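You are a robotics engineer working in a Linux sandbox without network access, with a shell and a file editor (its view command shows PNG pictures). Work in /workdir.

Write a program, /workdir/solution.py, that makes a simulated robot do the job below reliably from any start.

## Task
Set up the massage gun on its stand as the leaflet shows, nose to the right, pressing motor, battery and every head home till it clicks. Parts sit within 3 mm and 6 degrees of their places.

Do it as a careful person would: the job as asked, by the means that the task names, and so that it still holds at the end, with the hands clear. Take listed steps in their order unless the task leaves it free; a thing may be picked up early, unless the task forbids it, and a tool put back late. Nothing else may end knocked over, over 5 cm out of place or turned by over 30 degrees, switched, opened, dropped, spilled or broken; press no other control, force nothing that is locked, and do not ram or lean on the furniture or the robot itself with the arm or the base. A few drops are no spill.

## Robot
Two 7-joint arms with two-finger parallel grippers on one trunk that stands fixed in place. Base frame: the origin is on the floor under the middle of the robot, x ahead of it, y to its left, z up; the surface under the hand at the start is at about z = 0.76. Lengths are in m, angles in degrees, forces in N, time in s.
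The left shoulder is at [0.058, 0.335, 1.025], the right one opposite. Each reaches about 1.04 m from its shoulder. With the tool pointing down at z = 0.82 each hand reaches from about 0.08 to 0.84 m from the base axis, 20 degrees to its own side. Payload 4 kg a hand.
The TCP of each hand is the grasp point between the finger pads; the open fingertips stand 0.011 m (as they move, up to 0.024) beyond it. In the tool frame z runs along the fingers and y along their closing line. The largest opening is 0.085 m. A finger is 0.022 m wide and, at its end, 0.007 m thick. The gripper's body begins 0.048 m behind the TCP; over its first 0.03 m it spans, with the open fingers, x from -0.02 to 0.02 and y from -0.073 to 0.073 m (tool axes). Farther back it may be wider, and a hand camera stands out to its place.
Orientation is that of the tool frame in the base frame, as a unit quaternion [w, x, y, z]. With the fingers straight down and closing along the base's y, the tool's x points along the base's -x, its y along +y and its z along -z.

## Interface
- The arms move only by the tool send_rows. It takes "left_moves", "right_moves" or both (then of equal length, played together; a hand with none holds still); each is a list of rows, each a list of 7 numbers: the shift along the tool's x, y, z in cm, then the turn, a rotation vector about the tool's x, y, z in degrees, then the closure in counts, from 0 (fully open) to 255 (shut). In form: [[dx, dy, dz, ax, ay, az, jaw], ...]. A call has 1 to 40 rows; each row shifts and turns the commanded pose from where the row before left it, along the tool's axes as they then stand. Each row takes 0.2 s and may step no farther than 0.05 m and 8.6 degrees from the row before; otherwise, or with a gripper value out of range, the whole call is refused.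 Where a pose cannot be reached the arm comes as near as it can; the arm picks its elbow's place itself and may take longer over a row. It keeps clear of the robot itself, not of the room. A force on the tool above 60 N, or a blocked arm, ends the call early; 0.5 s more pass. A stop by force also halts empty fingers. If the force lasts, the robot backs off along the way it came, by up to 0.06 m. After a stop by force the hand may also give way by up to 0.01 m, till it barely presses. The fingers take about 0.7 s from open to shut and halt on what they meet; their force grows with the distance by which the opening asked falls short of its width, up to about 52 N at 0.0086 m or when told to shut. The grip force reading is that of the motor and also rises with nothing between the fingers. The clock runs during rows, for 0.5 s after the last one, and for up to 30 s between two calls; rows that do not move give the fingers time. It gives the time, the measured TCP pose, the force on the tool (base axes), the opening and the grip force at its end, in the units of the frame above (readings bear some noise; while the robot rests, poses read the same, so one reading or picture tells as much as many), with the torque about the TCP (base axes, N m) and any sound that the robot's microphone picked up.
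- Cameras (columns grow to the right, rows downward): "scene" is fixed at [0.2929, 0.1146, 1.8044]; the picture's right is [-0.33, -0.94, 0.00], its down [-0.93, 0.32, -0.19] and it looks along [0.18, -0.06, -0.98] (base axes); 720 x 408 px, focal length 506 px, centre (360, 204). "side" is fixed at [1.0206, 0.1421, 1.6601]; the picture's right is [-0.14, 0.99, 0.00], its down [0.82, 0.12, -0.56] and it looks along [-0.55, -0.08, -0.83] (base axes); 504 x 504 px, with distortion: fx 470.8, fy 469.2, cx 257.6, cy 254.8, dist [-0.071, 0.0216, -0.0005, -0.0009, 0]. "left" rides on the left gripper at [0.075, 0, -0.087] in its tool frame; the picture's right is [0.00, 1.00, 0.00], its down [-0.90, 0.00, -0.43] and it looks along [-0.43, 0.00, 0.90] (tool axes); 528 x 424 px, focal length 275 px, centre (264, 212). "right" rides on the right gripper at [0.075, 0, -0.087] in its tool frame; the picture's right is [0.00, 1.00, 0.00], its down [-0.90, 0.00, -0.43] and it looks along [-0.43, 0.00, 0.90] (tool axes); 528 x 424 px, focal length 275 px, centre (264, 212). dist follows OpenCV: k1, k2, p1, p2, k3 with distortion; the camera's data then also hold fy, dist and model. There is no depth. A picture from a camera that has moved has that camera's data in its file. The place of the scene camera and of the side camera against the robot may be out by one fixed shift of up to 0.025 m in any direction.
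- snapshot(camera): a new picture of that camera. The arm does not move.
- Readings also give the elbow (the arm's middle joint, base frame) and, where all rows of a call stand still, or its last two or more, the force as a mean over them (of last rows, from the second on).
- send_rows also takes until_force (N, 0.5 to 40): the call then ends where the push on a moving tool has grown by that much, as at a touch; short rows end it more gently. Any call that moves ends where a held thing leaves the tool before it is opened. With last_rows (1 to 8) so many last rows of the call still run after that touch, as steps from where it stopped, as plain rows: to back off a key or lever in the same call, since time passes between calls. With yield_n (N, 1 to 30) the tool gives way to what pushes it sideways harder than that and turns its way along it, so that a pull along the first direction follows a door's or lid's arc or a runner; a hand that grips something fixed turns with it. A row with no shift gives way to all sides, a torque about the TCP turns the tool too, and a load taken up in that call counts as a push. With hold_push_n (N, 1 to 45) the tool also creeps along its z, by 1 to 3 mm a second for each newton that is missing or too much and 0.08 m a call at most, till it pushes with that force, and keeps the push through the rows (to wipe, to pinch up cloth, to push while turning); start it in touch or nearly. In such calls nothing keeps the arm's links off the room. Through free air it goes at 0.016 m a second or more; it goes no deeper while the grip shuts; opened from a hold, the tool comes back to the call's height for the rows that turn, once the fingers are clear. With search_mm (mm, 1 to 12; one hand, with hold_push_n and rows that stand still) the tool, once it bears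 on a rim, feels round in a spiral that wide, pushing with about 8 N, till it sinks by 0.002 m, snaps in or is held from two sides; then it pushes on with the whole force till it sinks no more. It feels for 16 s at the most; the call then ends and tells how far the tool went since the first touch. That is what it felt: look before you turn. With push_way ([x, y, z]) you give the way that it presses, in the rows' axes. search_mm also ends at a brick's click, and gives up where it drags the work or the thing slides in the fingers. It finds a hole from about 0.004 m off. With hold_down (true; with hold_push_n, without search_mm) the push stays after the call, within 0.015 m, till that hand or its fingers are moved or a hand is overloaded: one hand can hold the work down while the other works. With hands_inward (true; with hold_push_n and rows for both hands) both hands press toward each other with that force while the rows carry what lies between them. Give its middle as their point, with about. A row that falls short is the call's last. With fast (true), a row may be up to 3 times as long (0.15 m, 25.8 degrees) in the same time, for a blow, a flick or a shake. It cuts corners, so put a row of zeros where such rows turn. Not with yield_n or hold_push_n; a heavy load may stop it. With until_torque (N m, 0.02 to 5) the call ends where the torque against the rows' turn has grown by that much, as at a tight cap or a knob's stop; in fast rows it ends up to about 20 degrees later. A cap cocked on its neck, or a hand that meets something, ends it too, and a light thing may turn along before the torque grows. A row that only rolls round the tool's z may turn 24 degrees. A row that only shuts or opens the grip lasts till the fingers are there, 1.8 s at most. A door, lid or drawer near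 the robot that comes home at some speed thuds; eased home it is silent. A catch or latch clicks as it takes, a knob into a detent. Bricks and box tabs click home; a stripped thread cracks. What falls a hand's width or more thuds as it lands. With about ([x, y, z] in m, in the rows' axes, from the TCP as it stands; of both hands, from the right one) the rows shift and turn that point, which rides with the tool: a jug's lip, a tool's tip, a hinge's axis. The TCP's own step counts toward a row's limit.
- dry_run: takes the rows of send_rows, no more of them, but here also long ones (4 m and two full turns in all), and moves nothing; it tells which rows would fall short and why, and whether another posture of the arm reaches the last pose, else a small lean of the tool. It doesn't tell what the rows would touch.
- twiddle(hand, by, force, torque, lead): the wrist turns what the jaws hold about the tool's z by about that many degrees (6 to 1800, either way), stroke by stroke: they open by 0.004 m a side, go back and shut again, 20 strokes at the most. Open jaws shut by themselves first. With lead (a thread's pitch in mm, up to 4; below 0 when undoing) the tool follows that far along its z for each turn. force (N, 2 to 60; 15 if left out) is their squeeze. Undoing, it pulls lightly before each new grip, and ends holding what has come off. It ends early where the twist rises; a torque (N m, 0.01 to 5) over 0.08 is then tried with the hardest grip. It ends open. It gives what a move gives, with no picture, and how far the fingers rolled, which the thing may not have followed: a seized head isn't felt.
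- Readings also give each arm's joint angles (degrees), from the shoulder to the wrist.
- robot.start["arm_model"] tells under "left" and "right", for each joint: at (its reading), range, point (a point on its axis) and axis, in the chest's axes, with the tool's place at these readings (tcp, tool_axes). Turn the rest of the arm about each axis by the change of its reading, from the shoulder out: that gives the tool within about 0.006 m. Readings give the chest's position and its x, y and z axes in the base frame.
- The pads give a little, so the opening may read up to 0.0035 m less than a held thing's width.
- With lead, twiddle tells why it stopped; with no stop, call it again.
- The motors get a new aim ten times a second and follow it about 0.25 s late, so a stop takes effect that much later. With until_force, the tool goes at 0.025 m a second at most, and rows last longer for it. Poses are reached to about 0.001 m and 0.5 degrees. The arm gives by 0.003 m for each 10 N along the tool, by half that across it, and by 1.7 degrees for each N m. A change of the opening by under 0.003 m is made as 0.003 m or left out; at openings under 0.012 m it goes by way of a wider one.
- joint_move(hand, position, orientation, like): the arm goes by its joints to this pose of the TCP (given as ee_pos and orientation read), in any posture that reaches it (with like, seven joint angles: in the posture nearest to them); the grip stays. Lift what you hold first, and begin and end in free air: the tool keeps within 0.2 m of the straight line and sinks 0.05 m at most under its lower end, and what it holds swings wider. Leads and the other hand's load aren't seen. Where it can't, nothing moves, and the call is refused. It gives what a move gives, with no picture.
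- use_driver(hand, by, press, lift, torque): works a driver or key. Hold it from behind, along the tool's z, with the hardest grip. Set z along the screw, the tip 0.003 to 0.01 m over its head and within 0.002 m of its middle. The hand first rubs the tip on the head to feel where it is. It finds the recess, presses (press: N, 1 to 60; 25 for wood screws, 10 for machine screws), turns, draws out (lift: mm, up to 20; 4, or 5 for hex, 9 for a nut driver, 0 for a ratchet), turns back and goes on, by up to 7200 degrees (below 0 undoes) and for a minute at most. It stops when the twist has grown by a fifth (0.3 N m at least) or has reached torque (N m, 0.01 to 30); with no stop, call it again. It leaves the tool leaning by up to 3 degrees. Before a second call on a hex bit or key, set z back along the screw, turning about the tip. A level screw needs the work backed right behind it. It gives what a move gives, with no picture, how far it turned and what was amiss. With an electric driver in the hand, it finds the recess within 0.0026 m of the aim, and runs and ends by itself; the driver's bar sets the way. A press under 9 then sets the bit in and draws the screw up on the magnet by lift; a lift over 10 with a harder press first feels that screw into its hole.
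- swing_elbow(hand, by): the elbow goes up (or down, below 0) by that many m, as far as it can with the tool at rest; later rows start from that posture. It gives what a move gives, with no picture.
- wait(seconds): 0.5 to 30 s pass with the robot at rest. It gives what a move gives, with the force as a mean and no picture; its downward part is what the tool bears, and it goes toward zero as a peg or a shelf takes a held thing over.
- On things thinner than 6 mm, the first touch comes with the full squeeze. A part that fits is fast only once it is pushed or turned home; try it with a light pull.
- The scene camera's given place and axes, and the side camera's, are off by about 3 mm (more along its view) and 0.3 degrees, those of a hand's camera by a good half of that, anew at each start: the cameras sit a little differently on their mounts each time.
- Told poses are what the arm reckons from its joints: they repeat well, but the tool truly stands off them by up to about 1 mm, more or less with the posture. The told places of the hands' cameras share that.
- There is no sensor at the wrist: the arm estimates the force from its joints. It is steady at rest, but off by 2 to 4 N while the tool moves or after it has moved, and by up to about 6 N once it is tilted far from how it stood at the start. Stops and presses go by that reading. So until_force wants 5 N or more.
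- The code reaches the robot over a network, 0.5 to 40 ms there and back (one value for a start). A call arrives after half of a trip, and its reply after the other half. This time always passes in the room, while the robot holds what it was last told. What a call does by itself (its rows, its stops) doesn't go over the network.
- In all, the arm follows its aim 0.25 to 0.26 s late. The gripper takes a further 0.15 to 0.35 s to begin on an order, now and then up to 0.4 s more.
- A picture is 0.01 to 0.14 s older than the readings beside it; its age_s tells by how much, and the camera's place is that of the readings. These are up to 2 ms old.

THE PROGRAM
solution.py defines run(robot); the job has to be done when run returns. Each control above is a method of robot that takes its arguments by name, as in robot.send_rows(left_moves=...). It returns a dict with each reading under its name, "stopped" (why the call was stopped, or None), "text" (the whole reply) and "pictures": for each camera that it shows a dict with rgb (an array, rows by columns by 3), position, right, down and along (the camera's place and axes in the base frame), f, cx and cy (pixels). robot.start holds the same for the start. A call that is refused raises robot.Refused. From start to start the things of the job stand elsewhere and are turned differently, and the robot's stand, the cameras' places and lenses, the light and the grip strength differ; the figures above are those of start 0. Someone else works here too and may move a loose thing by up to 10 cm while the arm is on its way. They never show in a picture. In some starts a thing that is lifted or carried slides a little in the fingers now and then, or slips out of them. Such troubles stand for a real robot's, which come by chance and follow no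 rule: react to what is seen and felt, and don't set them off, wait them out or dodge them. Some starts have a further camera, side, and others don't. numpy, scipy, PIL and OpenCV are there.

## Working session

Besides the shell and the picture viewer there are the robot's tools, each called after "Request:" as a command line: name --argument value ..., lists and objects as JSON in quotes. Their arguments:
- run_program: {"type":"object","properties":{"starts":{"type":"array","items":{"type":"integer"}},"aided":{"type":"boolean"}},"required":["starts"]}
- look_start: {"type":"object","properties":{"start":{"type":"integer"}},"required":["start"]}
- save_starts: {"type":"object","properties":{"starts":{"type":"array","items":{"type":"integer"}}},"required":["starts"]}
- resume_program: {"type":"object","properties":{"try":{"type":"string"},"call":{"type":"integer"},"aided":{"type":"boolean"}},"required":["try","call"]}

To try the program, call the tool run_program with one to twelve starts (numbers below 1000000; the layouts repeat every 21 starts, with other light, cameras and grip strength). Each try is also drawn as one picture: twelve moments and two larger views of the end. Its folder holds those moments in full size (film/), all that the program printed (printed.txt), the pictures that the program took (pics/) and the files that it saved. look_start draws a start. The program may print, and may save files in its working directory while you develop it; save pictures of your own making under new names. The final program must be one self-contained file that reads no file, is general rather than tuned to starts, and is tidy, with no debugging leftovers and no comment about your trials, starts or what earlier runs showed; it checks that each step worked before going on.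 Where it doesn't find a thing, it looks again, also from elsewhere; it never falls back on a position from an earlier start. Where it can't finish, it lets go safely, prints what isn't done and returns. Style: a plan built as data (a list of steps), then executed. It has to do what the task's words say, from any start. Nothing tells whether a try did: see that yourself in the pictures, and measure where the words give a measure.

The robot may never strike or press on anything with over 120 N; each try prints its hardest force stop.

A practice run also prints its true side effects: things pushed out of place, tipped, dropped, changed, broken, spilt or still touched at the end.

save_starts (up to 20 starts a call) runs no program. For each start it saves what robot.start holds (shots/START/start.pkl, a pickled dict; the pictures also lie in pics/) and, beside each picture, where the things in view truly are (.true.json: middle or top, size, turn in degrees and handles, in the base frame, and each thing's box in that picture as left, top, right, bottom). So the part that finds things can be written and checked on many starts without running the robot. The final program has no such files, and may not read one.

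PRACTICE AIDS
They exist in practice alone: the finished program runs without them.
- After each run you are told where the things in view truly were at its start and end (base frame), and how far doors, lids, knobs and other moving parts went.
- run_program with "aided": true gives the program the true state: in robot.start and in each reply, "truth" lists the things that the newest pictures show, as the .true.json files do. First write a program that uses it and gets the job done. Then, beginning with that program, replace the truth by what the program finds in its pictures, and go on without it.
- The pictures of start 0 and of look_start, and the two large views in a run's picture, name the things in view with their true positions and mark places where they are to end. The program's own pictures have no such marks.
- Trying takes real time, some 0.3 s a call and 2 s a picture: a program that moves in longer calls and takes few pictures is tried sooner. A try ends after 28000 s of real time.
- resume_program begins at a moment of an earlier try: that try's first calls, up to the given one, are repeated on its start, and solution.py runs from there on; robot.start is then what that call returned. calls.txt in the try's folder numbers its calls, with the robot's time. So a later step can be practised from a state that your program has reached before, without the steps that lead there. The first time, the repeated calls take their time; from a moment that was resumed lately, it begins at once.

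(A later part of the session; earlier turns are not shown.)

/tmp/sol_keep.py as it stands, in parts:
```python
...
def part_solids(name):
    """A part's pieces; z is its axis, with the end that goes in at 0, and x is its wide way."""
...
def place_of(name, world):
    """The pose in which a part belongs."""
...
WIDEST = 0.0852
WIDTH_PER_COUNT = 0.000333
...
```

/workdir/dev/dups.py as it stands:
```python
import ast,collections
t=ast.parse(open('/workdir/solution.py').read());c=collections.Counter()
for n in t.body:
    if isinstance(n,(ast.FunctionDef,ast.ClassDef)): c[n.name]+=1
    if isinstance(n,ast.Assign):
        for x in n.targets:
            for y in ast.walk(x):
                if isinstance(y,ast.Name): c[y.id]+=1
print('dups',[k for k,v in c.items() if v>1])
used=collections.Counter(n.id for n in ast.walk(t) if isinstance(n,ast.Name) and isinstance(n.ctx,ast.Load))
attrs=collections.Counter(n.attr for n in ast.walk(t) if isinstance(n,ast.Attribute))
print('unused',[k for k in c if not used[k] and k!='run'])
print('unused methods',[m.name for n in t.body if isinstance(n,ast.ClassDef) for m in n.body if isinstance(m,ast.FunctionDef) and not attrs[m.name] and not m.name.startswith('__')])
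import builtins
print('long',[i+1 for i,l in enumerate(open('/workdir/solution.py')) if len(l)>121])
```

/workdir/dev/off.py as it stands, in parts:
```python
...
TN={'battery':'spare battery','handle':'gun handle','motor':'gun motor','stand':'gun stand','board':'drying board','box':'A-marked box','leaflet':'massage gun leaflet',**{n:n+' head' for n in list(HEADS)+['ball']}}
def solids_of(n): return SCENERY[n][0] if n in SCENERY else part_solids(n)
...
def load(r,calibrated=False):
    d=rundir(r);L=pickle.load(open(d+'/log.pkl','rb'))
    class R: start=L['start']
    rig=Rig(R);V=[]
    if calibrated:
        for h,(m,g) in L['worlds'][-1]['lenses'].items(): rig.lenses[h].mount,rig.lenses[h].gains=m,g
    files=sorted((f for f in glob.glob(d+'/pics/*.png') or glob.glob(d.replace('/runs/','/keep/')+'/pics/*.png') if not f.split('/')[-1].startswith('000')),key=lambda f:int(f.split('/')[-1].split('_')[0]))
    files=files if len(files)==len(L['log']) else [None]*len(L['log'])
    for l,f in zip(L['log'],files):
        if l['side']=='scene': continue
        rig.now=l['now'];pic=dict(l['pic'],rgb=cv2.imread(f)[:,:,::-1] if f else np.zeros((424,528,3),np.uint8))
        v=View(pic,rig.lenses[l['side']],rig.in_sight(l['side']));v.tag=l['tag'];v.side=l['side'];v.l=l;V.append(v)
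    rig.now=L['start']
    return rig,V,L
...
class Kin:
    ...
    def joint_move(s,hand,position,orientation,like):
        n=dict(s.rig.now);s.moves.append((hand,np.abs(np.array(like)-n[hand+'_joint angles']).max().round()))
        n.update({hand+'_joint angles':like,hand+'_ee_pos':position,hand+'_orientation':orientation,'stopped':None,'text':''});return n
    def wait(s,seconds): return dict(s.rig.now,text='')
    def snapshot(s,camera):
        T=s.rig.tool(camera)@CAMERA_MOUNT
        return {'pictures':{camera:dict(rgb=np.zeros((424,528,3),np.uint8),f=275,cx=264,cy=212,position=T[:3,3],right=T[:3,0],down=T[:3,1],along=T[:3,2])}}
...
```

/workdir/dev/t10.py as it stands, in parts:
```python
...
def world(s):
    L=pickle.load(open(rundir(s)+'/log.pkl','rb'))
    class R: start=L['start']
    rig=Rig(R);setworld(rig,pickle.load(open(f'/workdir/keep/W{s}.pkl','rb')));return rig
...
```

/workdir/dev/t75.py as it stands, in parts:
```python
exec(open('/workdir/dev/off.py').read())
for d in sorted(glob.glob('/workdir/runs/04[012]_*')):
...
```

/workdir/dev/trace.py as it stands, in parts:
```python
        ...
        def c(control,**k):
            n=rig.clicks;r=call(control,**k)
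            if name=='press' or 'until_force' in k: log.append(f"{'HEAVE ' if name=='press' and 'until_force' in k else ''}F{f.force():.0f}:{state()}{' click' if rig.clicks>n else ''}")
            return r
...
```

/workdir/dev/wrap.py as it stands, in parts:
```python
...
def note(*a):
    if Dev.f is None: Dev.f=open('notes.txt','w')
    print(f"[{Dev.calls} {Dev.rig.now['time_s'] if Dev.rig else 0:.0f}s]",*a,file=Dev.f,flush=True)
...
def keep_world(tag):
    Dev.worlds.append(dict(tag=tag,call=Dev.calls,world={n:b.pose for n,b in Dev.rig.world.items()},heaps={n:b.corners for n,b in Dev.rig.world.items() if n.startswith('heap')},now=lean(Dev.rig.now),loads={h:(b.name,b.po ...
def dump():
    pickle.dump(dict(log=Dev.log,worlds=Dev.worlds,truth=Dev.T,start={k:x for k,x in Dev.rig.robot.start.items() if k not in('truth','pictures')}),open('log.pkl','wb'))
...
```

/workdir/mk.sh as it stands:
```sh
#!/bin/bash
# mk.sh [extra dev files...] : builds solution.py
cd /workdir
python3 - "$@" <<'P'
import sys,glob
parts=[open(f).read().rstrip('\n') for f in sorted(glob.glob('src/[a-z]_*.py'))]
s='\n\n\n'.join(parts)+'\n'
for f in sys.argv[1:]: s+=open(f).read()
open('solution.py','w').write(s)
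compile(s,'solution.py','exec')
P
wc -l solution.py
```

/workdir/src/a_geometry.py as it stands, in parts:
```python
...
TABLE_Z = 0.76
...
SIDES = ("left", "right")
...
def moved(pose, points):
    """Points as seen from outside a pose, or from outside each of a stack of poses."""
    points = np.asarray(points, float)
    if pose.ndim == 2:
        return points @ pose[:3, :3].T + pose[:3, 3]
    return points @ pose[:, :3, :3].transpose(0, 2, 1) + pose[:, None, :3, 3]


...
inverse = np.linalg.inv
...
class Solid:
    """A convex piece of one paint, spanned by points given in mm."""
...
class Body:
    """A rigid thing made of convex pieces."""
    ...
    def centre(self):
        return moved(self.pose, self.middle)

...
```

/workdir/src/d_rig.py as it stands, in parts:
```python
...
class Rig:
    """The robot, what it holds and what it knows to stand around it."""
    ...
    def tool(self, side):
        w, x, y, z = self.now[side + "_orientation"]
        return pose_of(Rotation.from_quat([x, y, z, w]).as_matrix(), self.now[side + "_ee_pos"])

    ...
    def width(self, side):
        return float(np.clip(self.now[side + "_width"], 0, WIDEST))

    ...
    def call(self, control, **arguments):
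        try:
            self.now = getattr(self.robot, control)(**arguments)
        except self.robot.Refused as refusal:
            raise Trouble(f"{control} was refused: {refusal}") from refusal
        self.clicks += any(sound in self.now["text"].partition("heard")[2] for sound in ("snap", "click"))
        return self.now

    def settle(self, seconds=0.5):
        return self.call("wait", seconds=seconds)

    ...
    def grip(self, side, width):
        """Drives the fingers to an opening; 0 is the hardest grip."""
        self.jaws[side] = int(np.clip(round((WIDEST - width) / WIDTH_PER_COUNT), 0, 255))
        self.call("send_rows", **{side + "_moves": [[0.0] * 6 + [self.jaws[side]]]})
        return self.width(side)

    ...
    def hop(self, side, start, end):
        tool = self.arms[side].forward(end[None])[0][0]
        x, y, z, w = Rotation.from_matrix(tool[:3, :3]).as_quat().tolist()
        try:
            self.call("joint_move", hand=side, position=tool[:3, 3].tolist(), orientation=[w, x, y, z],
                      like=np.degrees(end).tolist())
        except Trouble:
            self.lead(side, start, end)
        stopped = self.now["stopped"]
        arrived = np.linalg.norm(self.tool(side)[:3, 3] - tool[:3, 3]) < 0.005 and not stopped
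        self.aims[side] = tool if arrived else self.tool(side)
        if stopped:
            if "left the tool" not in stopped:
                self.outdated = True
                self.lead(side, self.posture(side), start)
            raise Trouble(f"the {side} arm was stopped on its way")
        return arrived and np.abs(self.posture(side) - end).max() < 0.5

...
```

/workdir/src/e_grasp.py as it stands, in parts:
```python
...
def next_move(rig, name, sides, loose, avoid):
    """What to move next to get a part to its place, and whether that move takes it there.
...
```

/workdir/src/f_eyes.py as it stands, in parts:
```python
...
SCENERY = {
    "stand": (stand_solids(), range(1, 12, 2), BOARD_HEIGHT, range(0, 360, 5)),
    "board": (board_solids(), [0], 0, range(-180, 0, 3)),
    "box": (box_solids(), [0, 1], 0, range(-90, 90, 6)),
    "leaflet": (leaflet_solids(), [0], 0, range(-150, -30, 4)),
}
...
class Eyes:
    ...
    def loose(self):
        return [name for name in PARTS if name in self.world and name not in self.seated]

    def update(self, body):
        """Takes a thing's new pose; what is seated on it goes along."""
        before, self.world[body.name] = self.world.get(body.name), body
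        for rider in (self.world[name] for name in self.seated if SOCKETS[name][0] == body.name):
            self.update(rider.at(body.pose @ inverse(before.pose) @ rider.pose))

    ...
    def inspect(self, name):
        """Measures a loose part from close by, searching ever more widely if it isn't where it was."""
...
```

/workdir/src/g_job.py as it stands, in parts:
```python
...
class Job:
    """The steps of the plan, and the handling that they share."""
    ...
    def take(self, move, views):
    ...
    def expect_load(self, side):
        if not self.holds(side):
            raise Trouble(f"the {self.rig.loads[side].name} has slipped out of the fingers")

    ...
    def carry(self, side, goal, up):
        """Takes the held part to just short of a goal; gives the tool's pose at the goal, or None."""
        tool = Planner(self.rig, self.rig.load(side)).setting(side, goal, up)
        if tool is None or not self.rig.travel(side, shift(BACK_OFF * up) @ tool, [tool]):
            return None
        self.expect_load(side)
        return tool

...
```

```bash
cd /workdir; cat > dev/t76.py <<'P'
exec(open('/workdir/dev/off.py').read())
import re
for d in sorted(glob.glob('/workdir/runs/04[0-9]_*')):
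    L=pickle.load(open(d+'/log.pkl','rb'))
    for i,w in enumerate(L['worlds']):
        if ('stopped on its way' in w['tag'] or 'slipped out' in w['tag']) and w['loads']:
            for h,(n,p) in w['loads'].items():
                class R: start=dict(L['start'],**w['now'])
                rig=Rig(R);B=w['world']['board'];b=Body(n,solids_of(n),rig.tool(h)@p);c=moved(inverse(B),b.centre())*1000
                later=[l for l in L['log'] if l['call']>w['call']]
                t=None
                for l in later[:4]: t=l['truth'].get(TN[n])
                e=moved(inverse(B),np.array(t['centre']))*1000 if t else None
                print(d.split('/')[-1].replace('_start',' '),n,h[0],'at',c.round(),'low %.0f'%((moved(b.pose,b.corners)[:,2].min()-TABLE_Z)*1000),'->',e.round() if t else None,w['tag'][8:28])
P
OMP_NUM_THREADS=1 python3 dev/t76.py; sed -n 462,474p runs/043_start3003/calls.txt | cut -c1-220; grep -n -B1 -A22 'def board_solids' src/b_models.py
```

```text
040 2005 battery r at [301.  77. 102.] low 78 -> [470. 115.  19.] the right arm was st
040 2005 battery r at [470. 116.  80.] low 61 -> [486. 132.  19.] the battery has slip
040 677059 battery r at [421.  86. 154.] low 135 -> [426.  29.  19.] the right arm was st
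040 677059 fork r at [282. -64.  81.] low 69 -> [289. -78.  49.] the right arm was st
041 2001 bullet r at [260.  59.  53.] low 41 -> [256.  71.  26.] the bullet has slipp
041 2011 battery r at [343. 158.  86.] low 66 -> [337. 168.  19.] the right arm was st
041 2011 battery r at [347. 100.  91.] low 68 -> [351.  98.  27.] the right arm was st
041 2011 fork r at [ 313. -123.   39.] low 24 -> [ 317. -126.   16.] the fork has slipped
041 2011 cushion r at [-154.  -49.  181.] low 149 -> [-265.   39.   32.] the right arm was st
041 2011 bullet r at [146. -53. 161.] low 124 -> [239. -47.  26.] the right arm was st
041 2011 flat r at [208. -52. 177.] low 148 -> [ 244. -630. -745.] the right arm was st
041 2012 battery r at [462.  60.  78.] low 58 -> [473.  48.  20.] the battery has slip
042 2005 motor l at [-109.  -51.  175.] low 141 -> [-145.  -51.   79.] the left arm was sto
043 2005 battery r at [354.  79.  78.] low 52 -> [388. 226.  19.] the right arm was st
043 2005 handle l at [196. -98. 128.] low 66 -> [ 194. -100.   76.] the handle has slipp
043 2005 ball l at [441.  65.  81.] low 62 -> [379.  27.  -6.] the left arm was sto
043 3002 flat r at [-200.  -60.   41.] low 26 -> [-192.  -41.   28.] the flat has slipped
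043 3003 wedge l at [-212.  -52.  114.] low 80 -> [-254.   25. -748.] the left arm was sto
043 3005 motor r at [-250.  -78.  105.] low 71 -> [-260.  -79.   60.] the motor has slippe
043 677059 fork r at [333. -52.  75.] low 63 -> [411. -49.  11.] the right arm was st
462 710.9 s send_rows
463 712.2 s send_rows
464 715.1 s send_rows
465 716.1 s wait
466 717.6 s joint_move
467 719.2 s joint_move
468 720.8 s joint_move
469 721.8 s joint_move
470 723.2 s joint_move
471 724.6 s joint_move
472 726.0 s joint_move
473 727.0 s wait
474 728.4 s send_rows
26-
27:def board_solids():
28-    top = (BOARD_HEIGHT, 38)
29-    return [block((-330, 330), (-110, 110), (0, BOARD_HEIGHT), "wood"),
30-            block((185, 315), (-18, 18), top, "wood"), block((265, 315), (-98, -62), top, "wood"),
31-            block((-315, -185), (-18, 18), top, "wood"), block((-315, -185), (57, 93), top, "wood"),
32-            lathe([(22, BOARD_HEIGHT), (22, 26)], "wood", shift([*PEG, 0])),
33-            lathe([(15, 26), (15, 38)], "wood", shift([*PEG, 0]))]
34-
35-
36-def holders(board):
37-    """What stands up from the board."""
38-    return Body("holders", board.solids[1:], board.pose)
39-
40-
41-def rounded(levels, paint):
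42-    """A piece with round corners from (half length, half width, corner radius, height) levels."""
43-    return Solid([(sx * (x - r + r * np.cos(a)), sy * (y - r + r * np.sin(a)), z) for x, y, r, z in levels
44-                  for sx in (-1, 1) for sy in (-1, 1) for a in np.linspace(0, np.pi / 2, 5)], paint)
45-
46-
47-def box_solids():
48-    return [rounded([(116, 78, 26, 0), (127, 89, 28, 160)], "cream"),
49-            rounded([(136, 98, 36, 160), (136, 98, 36, 177)], "cream"),
```

View /workdir/runs/043_start2005/film.png

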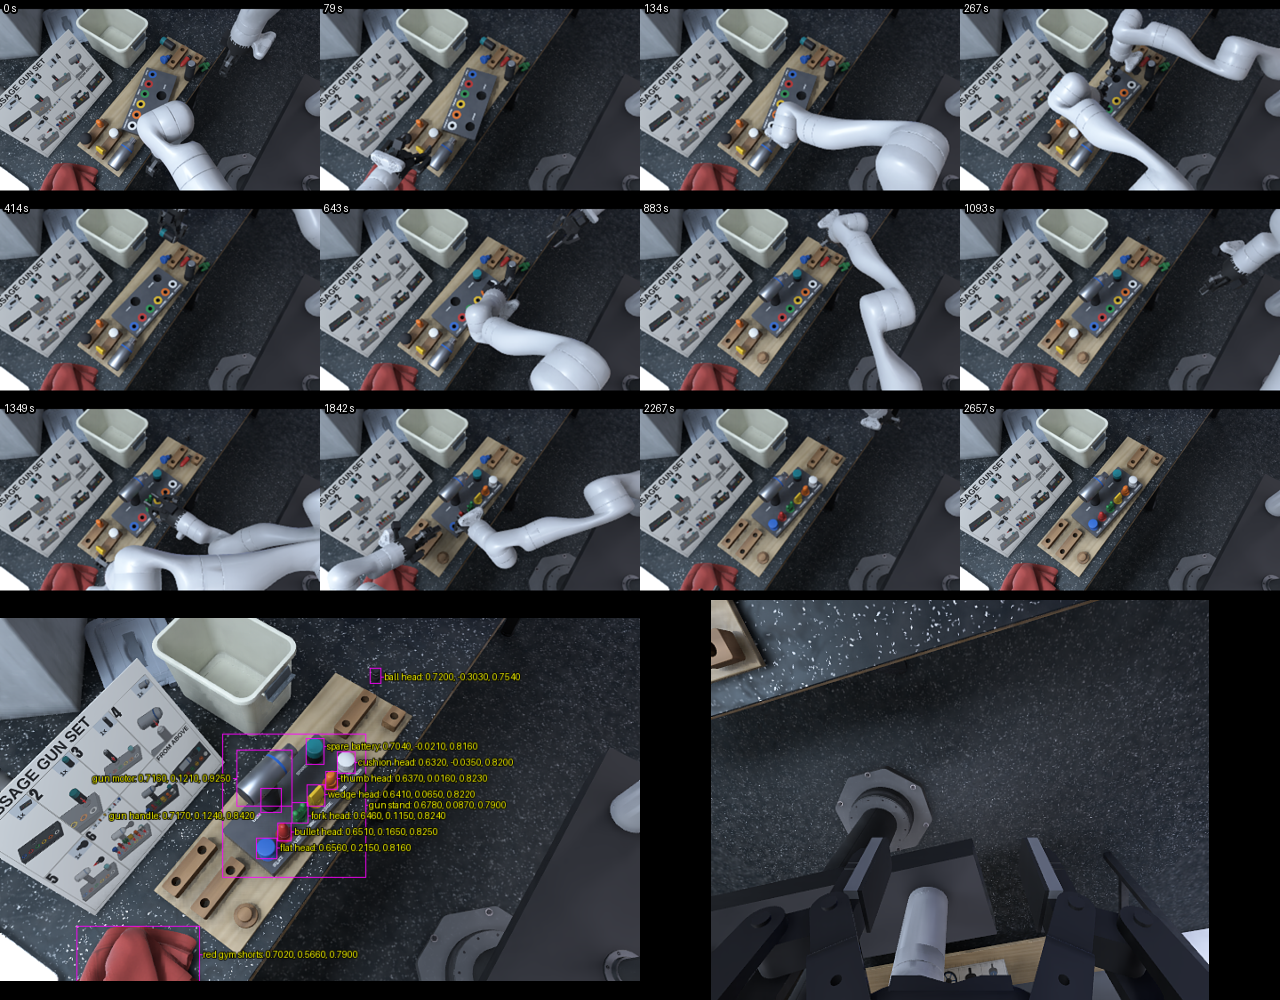

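```bash
cd /workdir; ls runs/043_start2005; sed -n 510,534p runs/043_start2005/calls.txt | tr '\n' ';'; cat > dev/t77.py <<'P'
exec(open('/workdir/dev/off.py').read())
for d,c in (('043_start2005',532),('043_start3003',472)):
    L=pickle.load(open('/workdir/runs/'+d+'/log.pkl','rb'))
    w=[w for w in L['worlds'] if w['call']==c][0]
    print({k:v for k,v in w['now'].items() if k.startswith('left') or k=='text'})
    class R: start=dict(L['start'],**w['now'])
    rig=Rig(R);n,p=w['loads']['left'];print(rig.tool('left').round(3));print((p*[1,1,1,1000]).round(2))
P
python3 dev/t77.py | cut -c1-900
```

```text
calls.txt
film
film.png
log.pkl
notes.txt
pics
printed.txt
solution.py
510 837.9 s send_rows;511 839.7 s send_rows;512 842.6 s send_rows;513 843.6 s wait;514 845.5 s joint_move;515 847.4 s joint_move;516 849.5 s joint_move;517 851.3 s joint_move;518 853.2 s joint_move;519 854.5 s joint_move;520 855.7 s joint_move;521 857.0 s joint_move;522 858.2 s joint_move;523 859.4 s joint_move;524 860.7 s joint_move;525 861.8 s joint_move;526 863.1 s joint_move;527 864.3 s joint_move;528 865.6 s joint_move;529 867.2 s joint_move;530 868.9 s joint_move;531 870.4 s joint_move;532 871.3 s joint_move;533 872.3 s wait;534 874.0 s send_rows;{'text': 'time_s: 871.3\nleft_ee_pos: [0.7399, -0.3478, 0.8519]\nleft_orientation: [0.099, 0.764, -0.42, 0.48]\nleft_contact_force: [0.3, 0.9, -0.9]\nleft_moment: [-0.27, 0.15, -0.02]\nleft_width: 0.0232\nleft_gripper_force: 2.0\nleft_joint angles: [40.5, 77.0, -23.2, 36.8, 72.4, 16.8, -37.4]\nleft_elbow: [0.3748, 0.069, 1.1219]\nright_ee_pos: [0.4196, -0.5, 1.1003]\nright_orientation: [0.109, 0.878, 0.402, 0.234]\nright_contact_force: [1.3, 0.7, -1.0]\nright_moment: [-0.08, 0.18, 0.13]\nright_width: 0.0428\nright_gripper_force: 0.1\nright_joint angles: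 [59.2, 19.7, 124.0, 110.8, -45.9, 71.7, 125.5]\nright_elbow: [0.1488, -0.2121, 1.4189]\nchest position: [0.0002, 0.0001, 1.0246]\nchest axes: [[1.0, 0.0, 0.0001], [0.0, 1.0, 0.0], [-0.0001, 0.0, 1.0]]\nstopped (left hand): the held thing left the tool; the commanded pose is now the measured one', 'left_ee_pos': [0.7399, -0.3478, 0.8519], 
[[ 0.19 -0.74  0.65  0.74]
 [-0.55 -0.63 -0.55 -0.35]
 [ 0.82 -0.25 -0.52  0.85]
 [ 0.    0.    0.    1.  ]]
[[  -0.68   -0.68   -0.26   13.72]
 [  -0.71    0.71    0.     -0.  ]
 [   0.18    0.18   -0.97   63.76]
 [   0.      0.      0.   1000.  ]]
{'text': 'time_s: 726.0\nleft_ee_pos: [0.5199, 0.2494, 0.9145]\nleft_orientation: [0.239, -0.194, 0.95, 0.053]\nleft_contact_force: [-0.8, -1.5, 2.2]\nleft_moment: [0.27, 0.19, -0.07]\nleft_width: 0.0\nleft_gripper_force: 35.9\nleft_joint angles: [9.7, 21.2, -17.3, 117.4, 53.7, 34.4, 88.6]\nleft_elbow: [0.2102, 0.3098, 1.4179]\nright_ee_pos: [0.4196, -0.4993, 1.0999]\nright_orientation: [0.001, 0.991, 0.132, -0.001]\nright_contact_force: [-0.3, 0.5, 1.5]\nright_moment: [0.03, 0.08, -0.03]\nright_width: 0.0403\nright_gripper_force: 0.1\nright_joint angles: [-23.3, 11.5, 2.5, 83.5, -0.4, 85.0, 40.9]\nright_elbow: [0.135, -0.368, 1.4368]\nchest position: [-0.0001, 0.0002, 1.0247]\nchest axes: [[1.0, 0.0, 0.0], [0.0, 1.0, 0.0], [0.0, 0.0, 1.0]]\nstopped (left hand): the held thing left the tool; the commanded pose is now the measured one', 'left_ee_pos': [0.5199, 0.2494, 0.9145], 'left_orien
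[[-0.81 -0.39  0.43  0.52]
 [-0.34  0.92  0.19  0.25]
 [-0.47  0.01 -0.88  0.91]
 [ 0.    0.    0.    1.  ]]
[[  -0.     -0.87   -0.5    28.  ]
 [  -1.      0.     -0.     -0.  ]
 [   0.      0.5    -0.87   69.58]
 [   0.      0.      0.   1000.  ]]
```

```bash
cd /workdir; cat > dev/x_shoot.py <<'P'
import numpy as np
UNDER=None
def run(robot):
    now=robot.start
    print('start',now['left_ee_pos'],now['left_width'],now['left_gripper_force'])
    if UNDER is not None:
        jaw=int(round((0.085-now['left_width']+UNDER)/0.085*255))
        r=robot.send_rows(left_moves=[[0]*6+[jaw]]);print('grip',jaw,r['left_width'],r['left_gripper_force'],r['stopped'])
    r=robot.joint_move(hand='left',position=[0.7399,-0.3478,0.8519],orientation=[0.099,0.764,-0.42,0.48],like=[40.5,77.0,-23.2,36.8,72.4,16.8,-37.4])
    print(r['time_s'],r['left_ee_pos'],r['left_width'],r['left_gripper_force'],r['stopped'])
    for _ in range(3):
        s=robot.snapshot(camera='scene');print([(t['centre'],t['tilt']) for t in s['truth'] if t['name']=='ball head'])
        r=robot.wait(seconds=0.5);print(r['time_s'],r['left_width'],r['left_gripper_force'],r['text'].partition('heard')[2])
P
cp dev/x_shoot.py solution.py; grep -n 'WIDTH_PER_COUNT' src/*.py | head -2
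```

```text
src/b_models.py:167:WIDTH_PER_COUNT = 0.000333
src/d_rig.py:98:        self.jaws[side] = int(np.clip(round((WIDEST - width) / WIDTH_PER_COUNT), 0, 255))
```

Request:
resume_program --try "043_start2005" --call 531 --aided true

```text
start 2005: the program ran to its end; ended at 874 s after 7 calls; force stops 0; side effects: none; picture: runs/044_start2005/film.png
truly, at the start (base frame, m): gun stand middle [0.665, 0.087, 0.79], turned 106.0 degrees; gun handle middle [0.598, -0.117, 0.836], turned 10.0 degrees; gun motor middle [0.62, 0.336, 0.819], turned -90.0 degrees; spare battery middle [0.772, -0.206, 0.793], turned 85.0 degrees; flat head middle [0.732, -0.139, 0.789], turned -126.0 degrees; bullet head middle [0.654, -0.176, 0.786], turned 162.0 degrees; fork head middle [0.566, -0.213, 0.775], turned 158.0 degrees; wedge head middle [0.698, 0.366, 0.814], turned 0.0 degrees; thumb head middle [0.773, 0.286, 0.814], turned 0.0 degrees; cushion head middle [0.698, 0.286, 0.812], turned 0.0 degrees; ball head middle [0.773, 0.366, 0.818], turned 0.0 degrees; drying board middle [0.697, 0.076, 0.779], turned -90.0 degrees; grey latch tongue middle [0.823, -0.073, 0.904], turned to 0.0 degrees (shut 0.0, open 20.0); A-marked box front latch middle [0.833, -0.073, 0.911], turned to 165.0 degrees (shut 0.0, open 165.0); red gym shorts middle [0.702, 0.566, 0.79], its own corners (two of the hem, then the upper outer ends) [[0.658, 0.454, 0.785], [0.631, 0.568, 0.761], [0.778, 0.602, 0.762], [0.678, 0.432, 0.767]], the middle of its top edge [0.825, 0.532, 0.776], 19% lying open
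truly, at the end (base frame, m): gun stand middle [0.677, 0.087, 0.79], turned -95.0 degrees; gun handle middle [0.716, 0.123, 0.842], turned 25.0 degrees; gun motor middle [0.716, 0.12, 0.925], turned -95.0 degrees; spare battery middle [0.703, -0.021, 0.816], turned 10.0 degrees; flat head middle [0.732, -0.139, 0.789], turned -126.0 degrees; bullet head middle [0.654, -0.176, 0.786], turned 162.0 degrees; fork head middle [0.566, -0.213, 0.775], turned 157.0 degrees; wedge head middle [0.698, 0.366, 0.814], turned 0.0 degrees; thumb head middle [0.773, 0.286, 0.814], turned 0.0 degrees; cushion head middle [0.698, 0.286, 0.812], turned 0.0 degrees; ball head middle [0.723, -0.3, 0.754], turned -159.0 degrees; grey latch tongue middle [0.823, -0.073, 0.904], turned to 0.0 degrees (shut 0.0, open 20.0); A-marked box front latch middle [0.833, -0.073, 0.911], turned to 165.0 degrees (shut 0.0, open 165.0); A-marked box middle [0.974, -0.073, 0.848], turned 0.0 degrees; drying board middle [0.697, 0.076, 0.779], turned -90.0 degrees
truly, parts that move: grey latch tongue turns from 0 (shut) to 20 (open) degrees: 0 at the start, 0 to 0 on the way, 0 at the end; A-marked box front latch turns from 0 (shut) to 165 (open) degrees: 165 at the start, 165 to 165 on the way, 165 at the end; kitchen scale tare button slides from 0 (shut) to 2 (open) mm: -0 at the start, -0 to -0 on the way, -0 at the end; collar grip turns from 0 (shut) to 40 (open) degrees: -0 at the start, -0 to -0 on the way, -0 at the end
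start [0.7386, -0.3474, 0.8487] 0.0452 68.5
871.3 [0.7388, -0.3476, 0.8509] 0.0244 2.0 stopped (left hand): the held thing left the tool; the commanded pose is now the measured one
[([0.723, -0.3, 0.78], 180)]
872.4 0.0 59.7 
[([0.723, -0.3, 0.754], 180)]
873.4 0.0 58.8 
[([0.723, -0.3, 0.754], 180)]
874.4 0.0 59.0
```

```bash
cd /workdir; sed -i 's/^UNDER=None/UNDER=0.002/' solution.py; sed -i "s/print('start',now\['left_ee_pos'\]/print('start',now['left_contact_force'],now['left_ee_pos']/" solution.py
```

```text
(no output)
```

Request:
resume_program --try "043_start2005" --call 531 --aided true

```text
start 2005: the program ran to its end; ended at 876 s after 8 calls; force stops 0; side effects: none; picture: runs/045_start2005/film.png
truly, at the start (base frame, m): gun stand middle [0.665, 0.087, 0.79], turned 106.0 degrees; gun handle middle [0.598, -0.117, 0.836], turned 10.0 degrees; gun motor middle [0.62, 0.336, 0.819], turned -90.0 degrees; spare battery middle [0.772, -0.206, 0.793], turned 85.0 degrees; flat head middle [0.732, -0.139, 0.789], turned -126.0 degrees; bullet head middle [0.654, -0.176, 0.786], turned 162.0 degrees; fork head middle [0.566, -0.213, 0.775], turned 158.0 degrees; wedge head middle [0.698, 0.366, 0.814], turned 0.0 degrees; thumb head middle [0.773, 0.286, 0.814], turned 0.0 degrees; cushion head middle [0.698, 0.286, 0.812], turned 0.0 degrees; ball head middle [0.773, 0.366, 0.818], turned 0.0 degrees; drying board middle [0.697, 0.076, 0.779], turned -90.0 degrees; grey latch tongue middle [0.823, -0.073, 0.904], turned to 0.0 degrees (shut 0.0, open 20.0); A-marked box front latch middle [0.833, -0.073, 0.911], turned to 165.0 degrees (shut 0.0, open 165.0); red gym shorts middle [0.702, 0.566, 0.79], its own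 corners (two of the hem, then the upper outer ends) [[0.658, 0.454, 0.785], [0.631, 0.568, 0.761], [0.778, 0.602, 0.762], [0.678, 0.432, 0.767]], the middle of its top edge [0.825, 0.532, 0.776], 19% lying open
truly, at the end (base frame, m): gun stand middle [0.677, 0.087, 0.79], turned -95.0 degrees; gun handle middle [0.716, 0.123, 0.842], turned 25.0 degrees; gun motor middle [0.716, 0.12, 0.925], turned -95.0 degrees; spare battery middle [0.703, -0.021, 0.816], turned 10.0 degrees; flat head middle [0.732, -0.139, 0.789], turned -126.0 degrees; bullet head middle [0.654, -0.176, 0.786], turned 162.0 degrees; fork head middle [0.566, -0.213, 0.775], turned 157.0 degrees; wedge head middle [0.698, 0.366, 0.814], turned 0.0 degrees; thumb head middle [0.773, 0.286, 0.814], turned 0.0 degrees; cushion head middle [0.698, 0.286, 0.812], turned 0.0 degrees; ball head middle [0.711, -0.303, 0.754], turned -131.0 degrees; grey latch tongue middle [0.823, -0.073, 0.904], turned to 0.0 degrees (shut 0.0, open 20.0); A-marked box front latch middle [0.833, -0.073, 0.911], turned to 165.0 degrees (shut 0.0, open 165.0); A-marked box middle [0.974, -0.073, 0.848], turned 0.0 degrees; collar grip middle [1.16, -0.401, 0.775], turned to -0.0 degrees (shut 0.0, open 40.0); spring collar middle [1.139, -0.412, 0.771], turned 171.0 degrees
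truly, parts that move: grey latch tongue turns from 0 (shut) to 20 (open) degrees: 0 at the start, 0 to 0 on the way, 0 at the end; A-marked box front latch turns from 0 (shut) to 165 (open) degrees: 165 at the start, 165 to 165 on the way, 165 at the end; collar grip turns from 0 (shut) to 40 (open) degrees: -0 at the start, -0 to -0 on the way, -0 at the end
start [1.6, 1.5, -3.0] [0.7386, -0.3474, 0.8487] 0.0452 68.5
grip 125 0.0432 0.0 None
872.9 [0.7402, -0.3473, 0.8517] 0.0432 0.0 None
[([0.711, -0.303, 0.754], 180)]
873.9 0.0432 0.1 
[([0.711, -0.303, 0.754], 180)]
875.0 0.0432 0.0 
[([0.711, -0.303, 0.754], 180)]
876.0 0.0432 0.2
```

```bash
cd /workdir; cat > dev/x_shoot.py <<'P'
import numpy as np
UNDER=0.002
def run(robot):
    now=robot.start
    print('start',now['time_s'],now['left_ee_pos'],now['left_width'],now['left_gripper_force'])
    if UNDER is not None:
        jaw=int(round((0.085-now['left_width']+UNDER)/0.085*255))
        r=robot.send_rows(left_moves=[[0]*6+[jaw]]);print('grip',r['time_s'],jaw,r['left_width'],r['left_gripper_force'],r['stopped'])
    r=robot.joint_move(hand='left',position=[0.7399,-0.3478,0.8519],orientation=[0.099,0.764,-0.42,0.48],like=[40.5,77.0,-23.2,36.8,72.4,16.8,-37.4])
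    print(r['time_s'],r['left_ee_pos'],r['left_width'],r['left_gripper_force'],r['stopped'])
    for _ in range(10):
        s=robot.snapshot(camera='left');s2=robot.snapshot(camera='scene');print([(t['centre'],t['tilt']) for t in s['truth']+s2['truth'] if t['name']=='ball head'][:1],end=' ')
        r=robot.wait(seconds=0.5);print(r['time_s'],r['left_width'],r['left_gripper_force'],r['text'].partition('heard')[2])
P
cp dev/x_shoot.py solution.py
```

```text
(no output)
```

Request:
resume_program --try "043_start2005" --call 528 --aided true

```text
start 2005: the program ran to its end; ended at 881 s after 32 calls; force stops 0; side effects: gun ball on the floor; picture: runs/046_start2005/film.png
truly, at the start (base frame, m): gun stand middle [0.665, 0.087, 0.79], turned 106.0 degrees; gun handle middle [0.598, -0.117, 0.836], turned 10.0 degrees; gun motor middle [0.62, 0.336, 0.819], turned -90.0 degrees; spare battery middle [0.772, -0.206, 0.793], turned 85.0 degrees; flat head middle [0.732, -0.139, 0.789], turned -126.0 degrees; bullet head middle [0.654, -0.176, 0.786], turned 162.0 degrees; fork head middle [0.566, -0.213, 0.775], turned 158.0 degrees; wedge head middle [0.698, 0.366, 0.814], turned 0.0 degrees; thumb head middle [0.773, 0.286, 0.814], turned 0.0 degrees; cushion head middle [0.698, 0.286, 0.812], turned 0.0 degrees; ball head middle [0.773, 0.366, 0.818], turned 0.0 degrees; drying board middle [0.697, 0.076, 0.779], turned -90.0 degrees; grey latch tongue middle [0.823, -0.073, 0.904], turned to 0.0 degrees (shut 0.0, open 20.0); A-marked box front latch middle [0.833, -0.073, 0.911], turned to 165.0 degrees (shut 0.0, open 165.0); red gym shorts middle [0.702, 0.566, 0.79], its own corners (two of the hem, then the upper outer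 ends) [[0.658, 0.454, 0.785], [0.631, 0.568, 0.761], [0.778, 0.602, 0.762], [0.678, 0.432, 0.767]], the middle of its top edge [0.825, 0.532, 0.776], 19% lying open
truly, at the end (base frame, m): gun stand middle [0.677, 0.087, 0.79], turned -95.0 degrees; gun handle middle [0.716, 0.123, 0.842], turned 25.0 degrees; gun motor middle [0.716, 0.12, 0.925], turned -95.0 degrees; spare battery middle [0.703, -0.021, 0.816], turned 10.0 degrees; flat head middle [0.732, -0.139, 0.789], turned -126.0 degrees; bullet head middle [0.654, -0.176, 0.786], turned 162.0 degrees; fork head middle [0.566, -0.213, 0.775], turned 157.0 degrees; wedge head middle [0.698, 0.366, 0.814], turned 0.0 degrees; thumb head middle [0.773, 0.286, 0.814], turned 0.0 degrees; cushion head middle [0.698, 0.286, 0.812], turned 0.0 degrees; ball head middle [-0.464, -0.155, 0.018], turned -125.0 degrees; grey latch tongue middle [0.823, -0.073, 0.904], turned to 0.0 degrees (shut 0.0, open 20.0); A-marked box front latch middle [0.833, -0.073, 0.911], turned to 165.0 degrees (shut 0.0, open 165.0); A-marked box middle [0.974, -0.073, 0.848], turned 0.0 degrees; collar grip middle [1.16, -0.401, 0.775], turned to -0.0 degrees (shut 0.0, open 40.0); spring collar middle [1.139, -0.412, 0.771], turned 171.0 degrees
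truly, parts that move: grey latch tongue turns from 0 (shut) to 20 (open) degrees: 0 at the start, 0 to 0 on the way, 0 at the end; A-marked box front latch turns from 0 (shut) to 165 (open) degrees: 165 at the start, 165 to 165 on the way, 165 at the end; kitchen scale tare button slides from 0 (shut) to 2 (open) mm: -0 at the start, -0 to -0 on the way, -0 at the end; collar grip turns from 0 (shut) to 40 (open) degrees: -0 at the start, -0 to -0 on the way, -0 at the end
start 865.6 [0.658, -0.2781, 0.8514] 0.0452 68.5
grip 867.3 125 0.0432 0.1 None
870.7 [0.7405, -0.3471, 0.8521] 0.0432 0.0 None
[([-0.464, -0.155, 0.018], 74)] 871.8 0.0432 0.0 
[([-0.464, -0.155, 0.018], 74)] 872.8 0.0432 0.0 
[([-0.464, -0.155, 0.018], 74)] 873.8 0.0432 0.0 
[([-0.464, -0.155, 0.018], 74)] 874.8 0.0432 0.0 
[([-0.464, -0.155, 0.018], 74)] 875.9 0.0432 0.0 
[([-0.464, -0.155, 0.018], 74)] 876.9 0.0432 0.1 
[([-0.464, -0.155, 0.018], 74)] 877.9 0.0432 0.0 
[([-0.464, -0.155, 0.018], 74)] 878.9 0.0432 0.0 
[([-0.464, -0.155, 0.018], 74)] 880.0 0.0432 0.1 
[([-0.464, -0.155, 0.018], 74)] 881.0 0.0432 0.0
```

```bash
cd /workdir
cat > dev/x_resume.py <<'P'

# resumes with the state of an earlier dev run
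SRC,CALL,SEATED,STEPS=RESUME
def run(robot):
    L=pickle.load(open('/workdir/runs/'+SRC+'/log.pkl','rb'));w=[w for w in L['worlds'] if w['call']<=CALL][-1]
    class R:
        start={**L['start'],**robot.start};Refused=robot.Refused
        def __getattr__(s,k): return getattr(robot,k)
    j=Job(R());rig=j.rig
    for n,p in w['world'].items():
        rig.world[n]=Body(n,[Solid(w['heaps'][n]*1000)] if n.startswith('heap') else SCENERY[n][0] if n in SCENERY else part_solids(n),p)
    for h,(m,g) in w['lenses'].items(): rig.lenses[h].mount,rig.lenses[h].gains=m,g
    for h in SIDES: rig.jaws[h]=int(round((WIDEST-rig.width(h))/WIDTH_PER_COUNT))
    j.eyes.seated[:]=SEATED;j.homed.update(SEATED)
    try: STEPS(j)
    except Exception: note(traceback.format_exc()[-300:])
    keep_world('end');dump()
P
cat > dev/x_gentle.py <<'P'

UNDER=0.003
def _steps(j):
    rig=j.rig;name=NAME;grip=rig.grip;call=rig.call
    views=j.eyes.inspect(name)
    move,direct=next_move(rig,name,SIDES if name!='ball' else ['right'],j.eyes.loose(),[])
    if UNDER: rig.grip=lambda side,w:grip(side,w or move.width-UNDER)
    def c(control,**k):
        r=call(control,**k)
        if rig.loads: print(f"{r['time_s']:.0f}:{r[move.side+'_width']*1000:.1f}/{r[move.side+'_gripper_force']:.0f}",end=' ')
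        return r
    rig.call=c
    try:
        j.take(move,views)
        j.carry(move.side,move.goal if not direct else place_of(name,j.world),Z)
    except Trouble as t: print(t)
    print('\nheld at',rig.load(move.side).centre().round(3).tolist(),'x',rig.tool(move.side)[:3,0].round(2),'z',rig.tool(move.side)[:3,2].round(2))
    rig.settle(1)
NAME='ball';RESUME=('043_start2005',486,['battery','handle','motor'],_steps)
P
./mk.sh dev/wrap.py dev/trace.py dev/x_gentle.py dev/x_resume.py
```

```text
2666 solution.py
```

Request:
resume_program --try "043_start2005" --call 486 --aided true

```text
start 2005: the program ran to its end; ended at 873 s after 46 calls; force stops 0; side effects: none; picture: runs/047_start2005/film.png
truly, at the start (base frame, m): gun stand middle [0.665, 0.087, 0.79], turned 106.0 degrees; gun handle middle [0.598, -0.117, 0.836], turned 10.0 degrees; gun motor middle [0.62, 0.336, 0.819], turned -90.0 degrees; spare battery middle [0.772, -0.206, 0.793], turned 85.0 degrees; flat head middle [0.732, -0.139, 0.789], turned -126.0 degrees; bullet head middle [0.654, -0.176, 0.786], turned 162.0 degrees; fork head middle [0.566, -0.213, 0.775], turned 158.0 degrees; wedge head middle [0.698, 0.366, 0.814], turned 0.0 degrees; thumb head middle [0.773, 0.286, 0.814], turned 0.0 degrees; cushion head middle [0.698, 0.286, 0.812], turned 0.0 degrees; ball head middle [0.773, 0.366, 0.818], turned 0.0 degrees; drying board middle [0.697, 0.076, 0.779], turned -90.0 degrees; grey latch tongue middle [0.823, -0.073, 0.904], turned to 0.0 degrees (shut 0.0, open 20.0); A-marked box front latch middle [0.833, -0.073, 0.911], turned to 165.0 degrees (shut 0.0, open 165.0); red gym shorts middle [0.702, 0.566, 0.79], its own corners (two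 of the hem, then the upper outer ends) [[0.658, 0.454, 0.785], [0.631, 0.568, 0.761], [0.778, 0.602, 0.762], [0.678, 0.432, 0.767]], the middle of its top edge [0.825, 0.532, 0.776], 19% lying open
truly, at the end (base frame, m): gun stand middle [0.677, 0.087, 0.79], turned -95.0 degrees; gun handle middle [0.716, 0.123, 0.842], turned 25.0 degrees; gun motor middle [0.716, 0.12, 0.925], turned -95.0 degrees; spare battery middle [0.703, -0.021, 0.816], turned 10.0 degrees; flat head middle [0.732, -0.139, 0.789], turned -126.0 degrees; bullet head middle [0.654, -0.176, 0.786], turned 162.0 degrees; fork head middle [0.566, -0.213, 0.775], turned 157.0 degrees; wedge head middle [0.698, 0.366, 0.814], turned 0.0 degrees; thumb head middle [0.773, 0.286, 0.814], turned 0.0 degrees; cushion head middle [0.698, 0.286, 0.812], turned 0.0 degrees; ball head middle [0.715, -0.302, 0.754], turned -121.0 degrees; grey latch tongue middle [0.823, -0.073, 0.904], turned to 0.0 degrees (shut 0.0, open 20.0); A-marked box front latch middle [0.833, -0.073, 0.911], turned to 165.0 degrees (shut 0.0, open 165.0); A-marked box middle [0.974, -0.073, 0.848], turned 0.0 degrees; drying board middle [0.697, 0.076, 0.779], turned -90.0 degrees
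truly, parts that move: grey latch tongue turns from 0 (shut) to 20 (open) degrees: 0 at the start, 0 to 0 on the way, 0 at the end; A-marked box front latch turns from 0 (shut) to 165 (open) degrees: 165 at the start, 165 to 165 on the way, 165 at the end; kitchen scale tare button slides from 0 (shut) to 2 (open) mm: -0 at the start, -0 to -0 on the way, -0 at the end; collar grip turns from 0 (shut) to 40 (open) degrees: -0 at the start, -0 to -0 on the way, -0 at the end
844:45.6/12 846:45.6/12 848:45.6/12 850:45.6/13 852:45.6/12 854:45.6/12 855:45.6/12 856:45.6/13 858:45.6/13 859:45.6/12 860:45.6/13 861:45.6/12 863:45.6/12 864:45.6/12 865:45.6/13 866:45.6/12 868:45.6/12 870:45.6/13 872:42.4/0 the left arm was stopped on its way

held at [0.757, -0.364, 0.839] x [ 0.19 -0.54  0.82] z [ 0.65 -0.56 -0.52]
873:42.4/0
```

```bash
cd /workdir
./mk.sh; diff -r src src_bak11 && echo same; python3 dev/dups.py; grep -n -A40 'install DONE bullet' runs/043_start3002/notes.txt | cut -c1-330 | head -44
```

```text
2497 solution.py
same
dups []
unused []
unused methods ['face', 'review', 'aim', 'withdraw', 'check']
long []
123:[772 1122s] install DONE bullet
124-[772 1122s] !! it took too many moves
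125-[786 1142s] locate flat q0.70 err[-0.6 -0.2 -0.6] t74/75
126-[786 1142s] next_move flat direct r2.3 p75 z46 w38+20
127-[798 1163s] grasp flat w37.6/38 err[-0.6 -1.1 -0.5] t74/75
128-[826 1207s] measure flat n2 q0.58 host0.45 chg 1.9mm 2.1deg off[0.5 2.1 61.3] 2.1deg err[1.3 -0.7 1.4] t2/0
129-[831 1212s] measure flat n2 q0.53 host0.22 chg 0.4mm 0.7deg off[0.7 0.6 26.3] 0.6deg err[1.7 -0.6 0.4] t1/2
130-[863 1260s] enter flat F1:18.3/[0.2 -1.0]/0.2 | F3:18.1/[1.5 0.0]/0.3 | F2:18.4/[-2.3 0.6]/0.2 | F2:18.5/[0.7 1.9]/0.4 | F1:17.9/[-0.4 -2.4]/0.2 | F3:18.4/[-0.7 2.3]/0.4 | F3:18.0/[1.2 -1.6]/0.4 | F3:18.6/[2.2 1.4]/0.6 | F3:18.6/[2.1 3.0]/0.3 | F2:18.8/[-0.4 3.6]/0.5 | F2:18.4/[-3.0 1.6]/0.5 | F2:18.7/[-4.0 1.0]/0.2 | F3:18.
131-[863 1260s] !! the flat doesn't find its way in
132-[874 1271s] measure flat n2 q0.43 host0.44 chg 1.4mm 3.9deg off[-0.5 -3.1 59.6] 3.7deg err[2.2 -0.7 0.7] t4/8
133-[879 1276s] measure flat n2 q0.34 host0.20 chg 0.6mm 0.1deg off[0.2 0.3 27.1] 0.2deg err[1.8 -0.1 1.2] t0/5
134-[911 1325s] enter flat F3:18.6/[0.1 -0.8]/0.2 | F2:18.7/[0.8 0.6]/0.4 | F2:18.7/[-0.8 0.4]/0.3 | F4:18.9/[1.1 1.0]/0.4 | F4:18.6/[-0.8 -1.3]/0.4 | F4:18.8/[-0.9 1.1]/0.4 | F3:18.2/[1.1 -2.1]/0.2 | F3:19.1/[3.0 1.5]/0.7 | F3:19.1/[1.8 2.6]/0.3 | F3:19.0/[-0.6 3.5]/0.4 | F3:18.9/[-2.0 2.4]/0.3 | F3:19.0/[-4.1 0.2]/0.4 | F3:18.
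135-[911 1325s] !! the flat doesn't find its way in
136-[922 1335s] measure flat n2 q0.39 host0.44 chg 2.0mm 5.0deg off[-1.3 -4.3 59.2] 5.1deg err[1.9 0.0 0.3] t5/9
137-[927 1340s] measure flat n2 q0.33 host0.56 chg 1.2mm 1.3deg off[0.4 1.3 27.4] 1.1deg err[2.6 -1.0 1.6] t1/4
138-[959 1386s] enter flat F4:18.9/[0.2 -0.6]/0.3 | F4:19.4/[1.5 0.7]/0.4 | F3:19.0/[-1.3 -1.0]/0.5 | F4:19.1/[0.1 1.7]/0.4 | F4:18.9/[-0.6 -1.7]/0.3 | F4:19.2/[-0.9 1.4]/0.3 | F4:18.7/[1.0 -1.5]/0.2 | F5:19.5/[3.0 1.4]/0.3 | F3:19.5/[2.2 3.2]/0.4 | F4:19.1/[-0.8 3.5]/0.4 | F5:19.2/[-2.4 2.0]/0.2 | F4:19.4/[-3.3 -0.3]/0.4 | F3:1
139-[959 1386s] !! the flat doesn't find its way in
140-[974 1412s]    * send_rows 9 stopped in row 10 (right hand): the held thing left the tool; the commanded pose is now the measured one
141-[975 1416s] !! the flat has slipped out of the fingers
142-[990 1434s] locate flat q0.67 err[0.4 -0.1 1.2] t75/75
143-[1003 1453s] locate flat q0.54 err[0.6 0.1 1.1] t76/75
144-[1003 1453s] next_move flat SHOVE l0.7 [-56.4 20.5 0.0] z[0.3 -0.3 -0.9]
145-[1017 1500s] locate flat q0.73 err[-0.2 -0.3 0.3] t74/75
146-[1017 1500s] next_move flat direct r0.9 p60 z44 w38+20
147-[1030 1521s] grasp flat w37.2/38 err[-0.3 0.4 0.4] t74/75
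148-[1045 1542s] measure flat n2 q0.69 host0.51 chg 0.6mm 1.5deg off[-0.1 1.0 60.7] 1.8deg err[1.0 -0.6 0.0] t2/0
149-[1050 1547s] measure flat n2 q0.67 host0.39 chg 0.5mm 0.6deg off[-1.2 -0.1 27.2] 0.9deg err[0.3 -1.6 0.5] t1/2
150-[1052 1551s] enter flat F6:8.7/[0.1 -0.7]/0.3 True
151-[1063 1559s] press flat F5:8.8/[0.0 -0.7]/0.3 | F4:8.8/[0.2 -0.7]/0.3 | F7:7.4/[0.3 -0.5]/0.3 | F10:6.3/[0.3 -0.5]/0.5 | F13:5.9/[0.3 -0.5]/0.6 | F17:5.5/[0.2 -0.1]/0.7 | F20:5.0/[0.3 -0.0]/0.7 | F24:4.5/[0.5 0.2]/0.9 | F26:4.0/[0.4 0.1]/1.0 | F27:-0.1/[0.1 -0.4]/1.3 click | F5:-0.1/[0.1 -0.4]/1.2 True
152-[1066 1565s] install DONE flat
153-[1098 1607s] verify battery:0.4mm 0.7deg handle:0.3mm 0.3deg motor:0.3mm 0.9deg ball:1.0mm 0.3deg fork:0.5mm 1.2deg wedge:1.5mm 2.1deg thumb:1.0mm 0.3deg cushion:1.0mm 0.5deg bullet:0.9mm 0.5deg flat:0.5mm 0.6deg
154-[1098 1607s] !! it took too many moves
155-[1098 1607s] !! it took too many moves
156-[1098 1607s] !! it took too many moves
157-[1098 1607s] !! it took too many moves
158-[1111 1621s] verify motor:0.8mm 0.9deg
159-[1111 1621s] heading_error motor 0.9 true 1 tilt 0
160-[1111 1621s] !! it took too many moves
161-[1125 1638s] verify fork:0.2mm 1.1deg
162-[1125 1638s] heading_error fork 1.1 true 1 tilt 0
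163-[1125 1638s] !! it took too many moves
```

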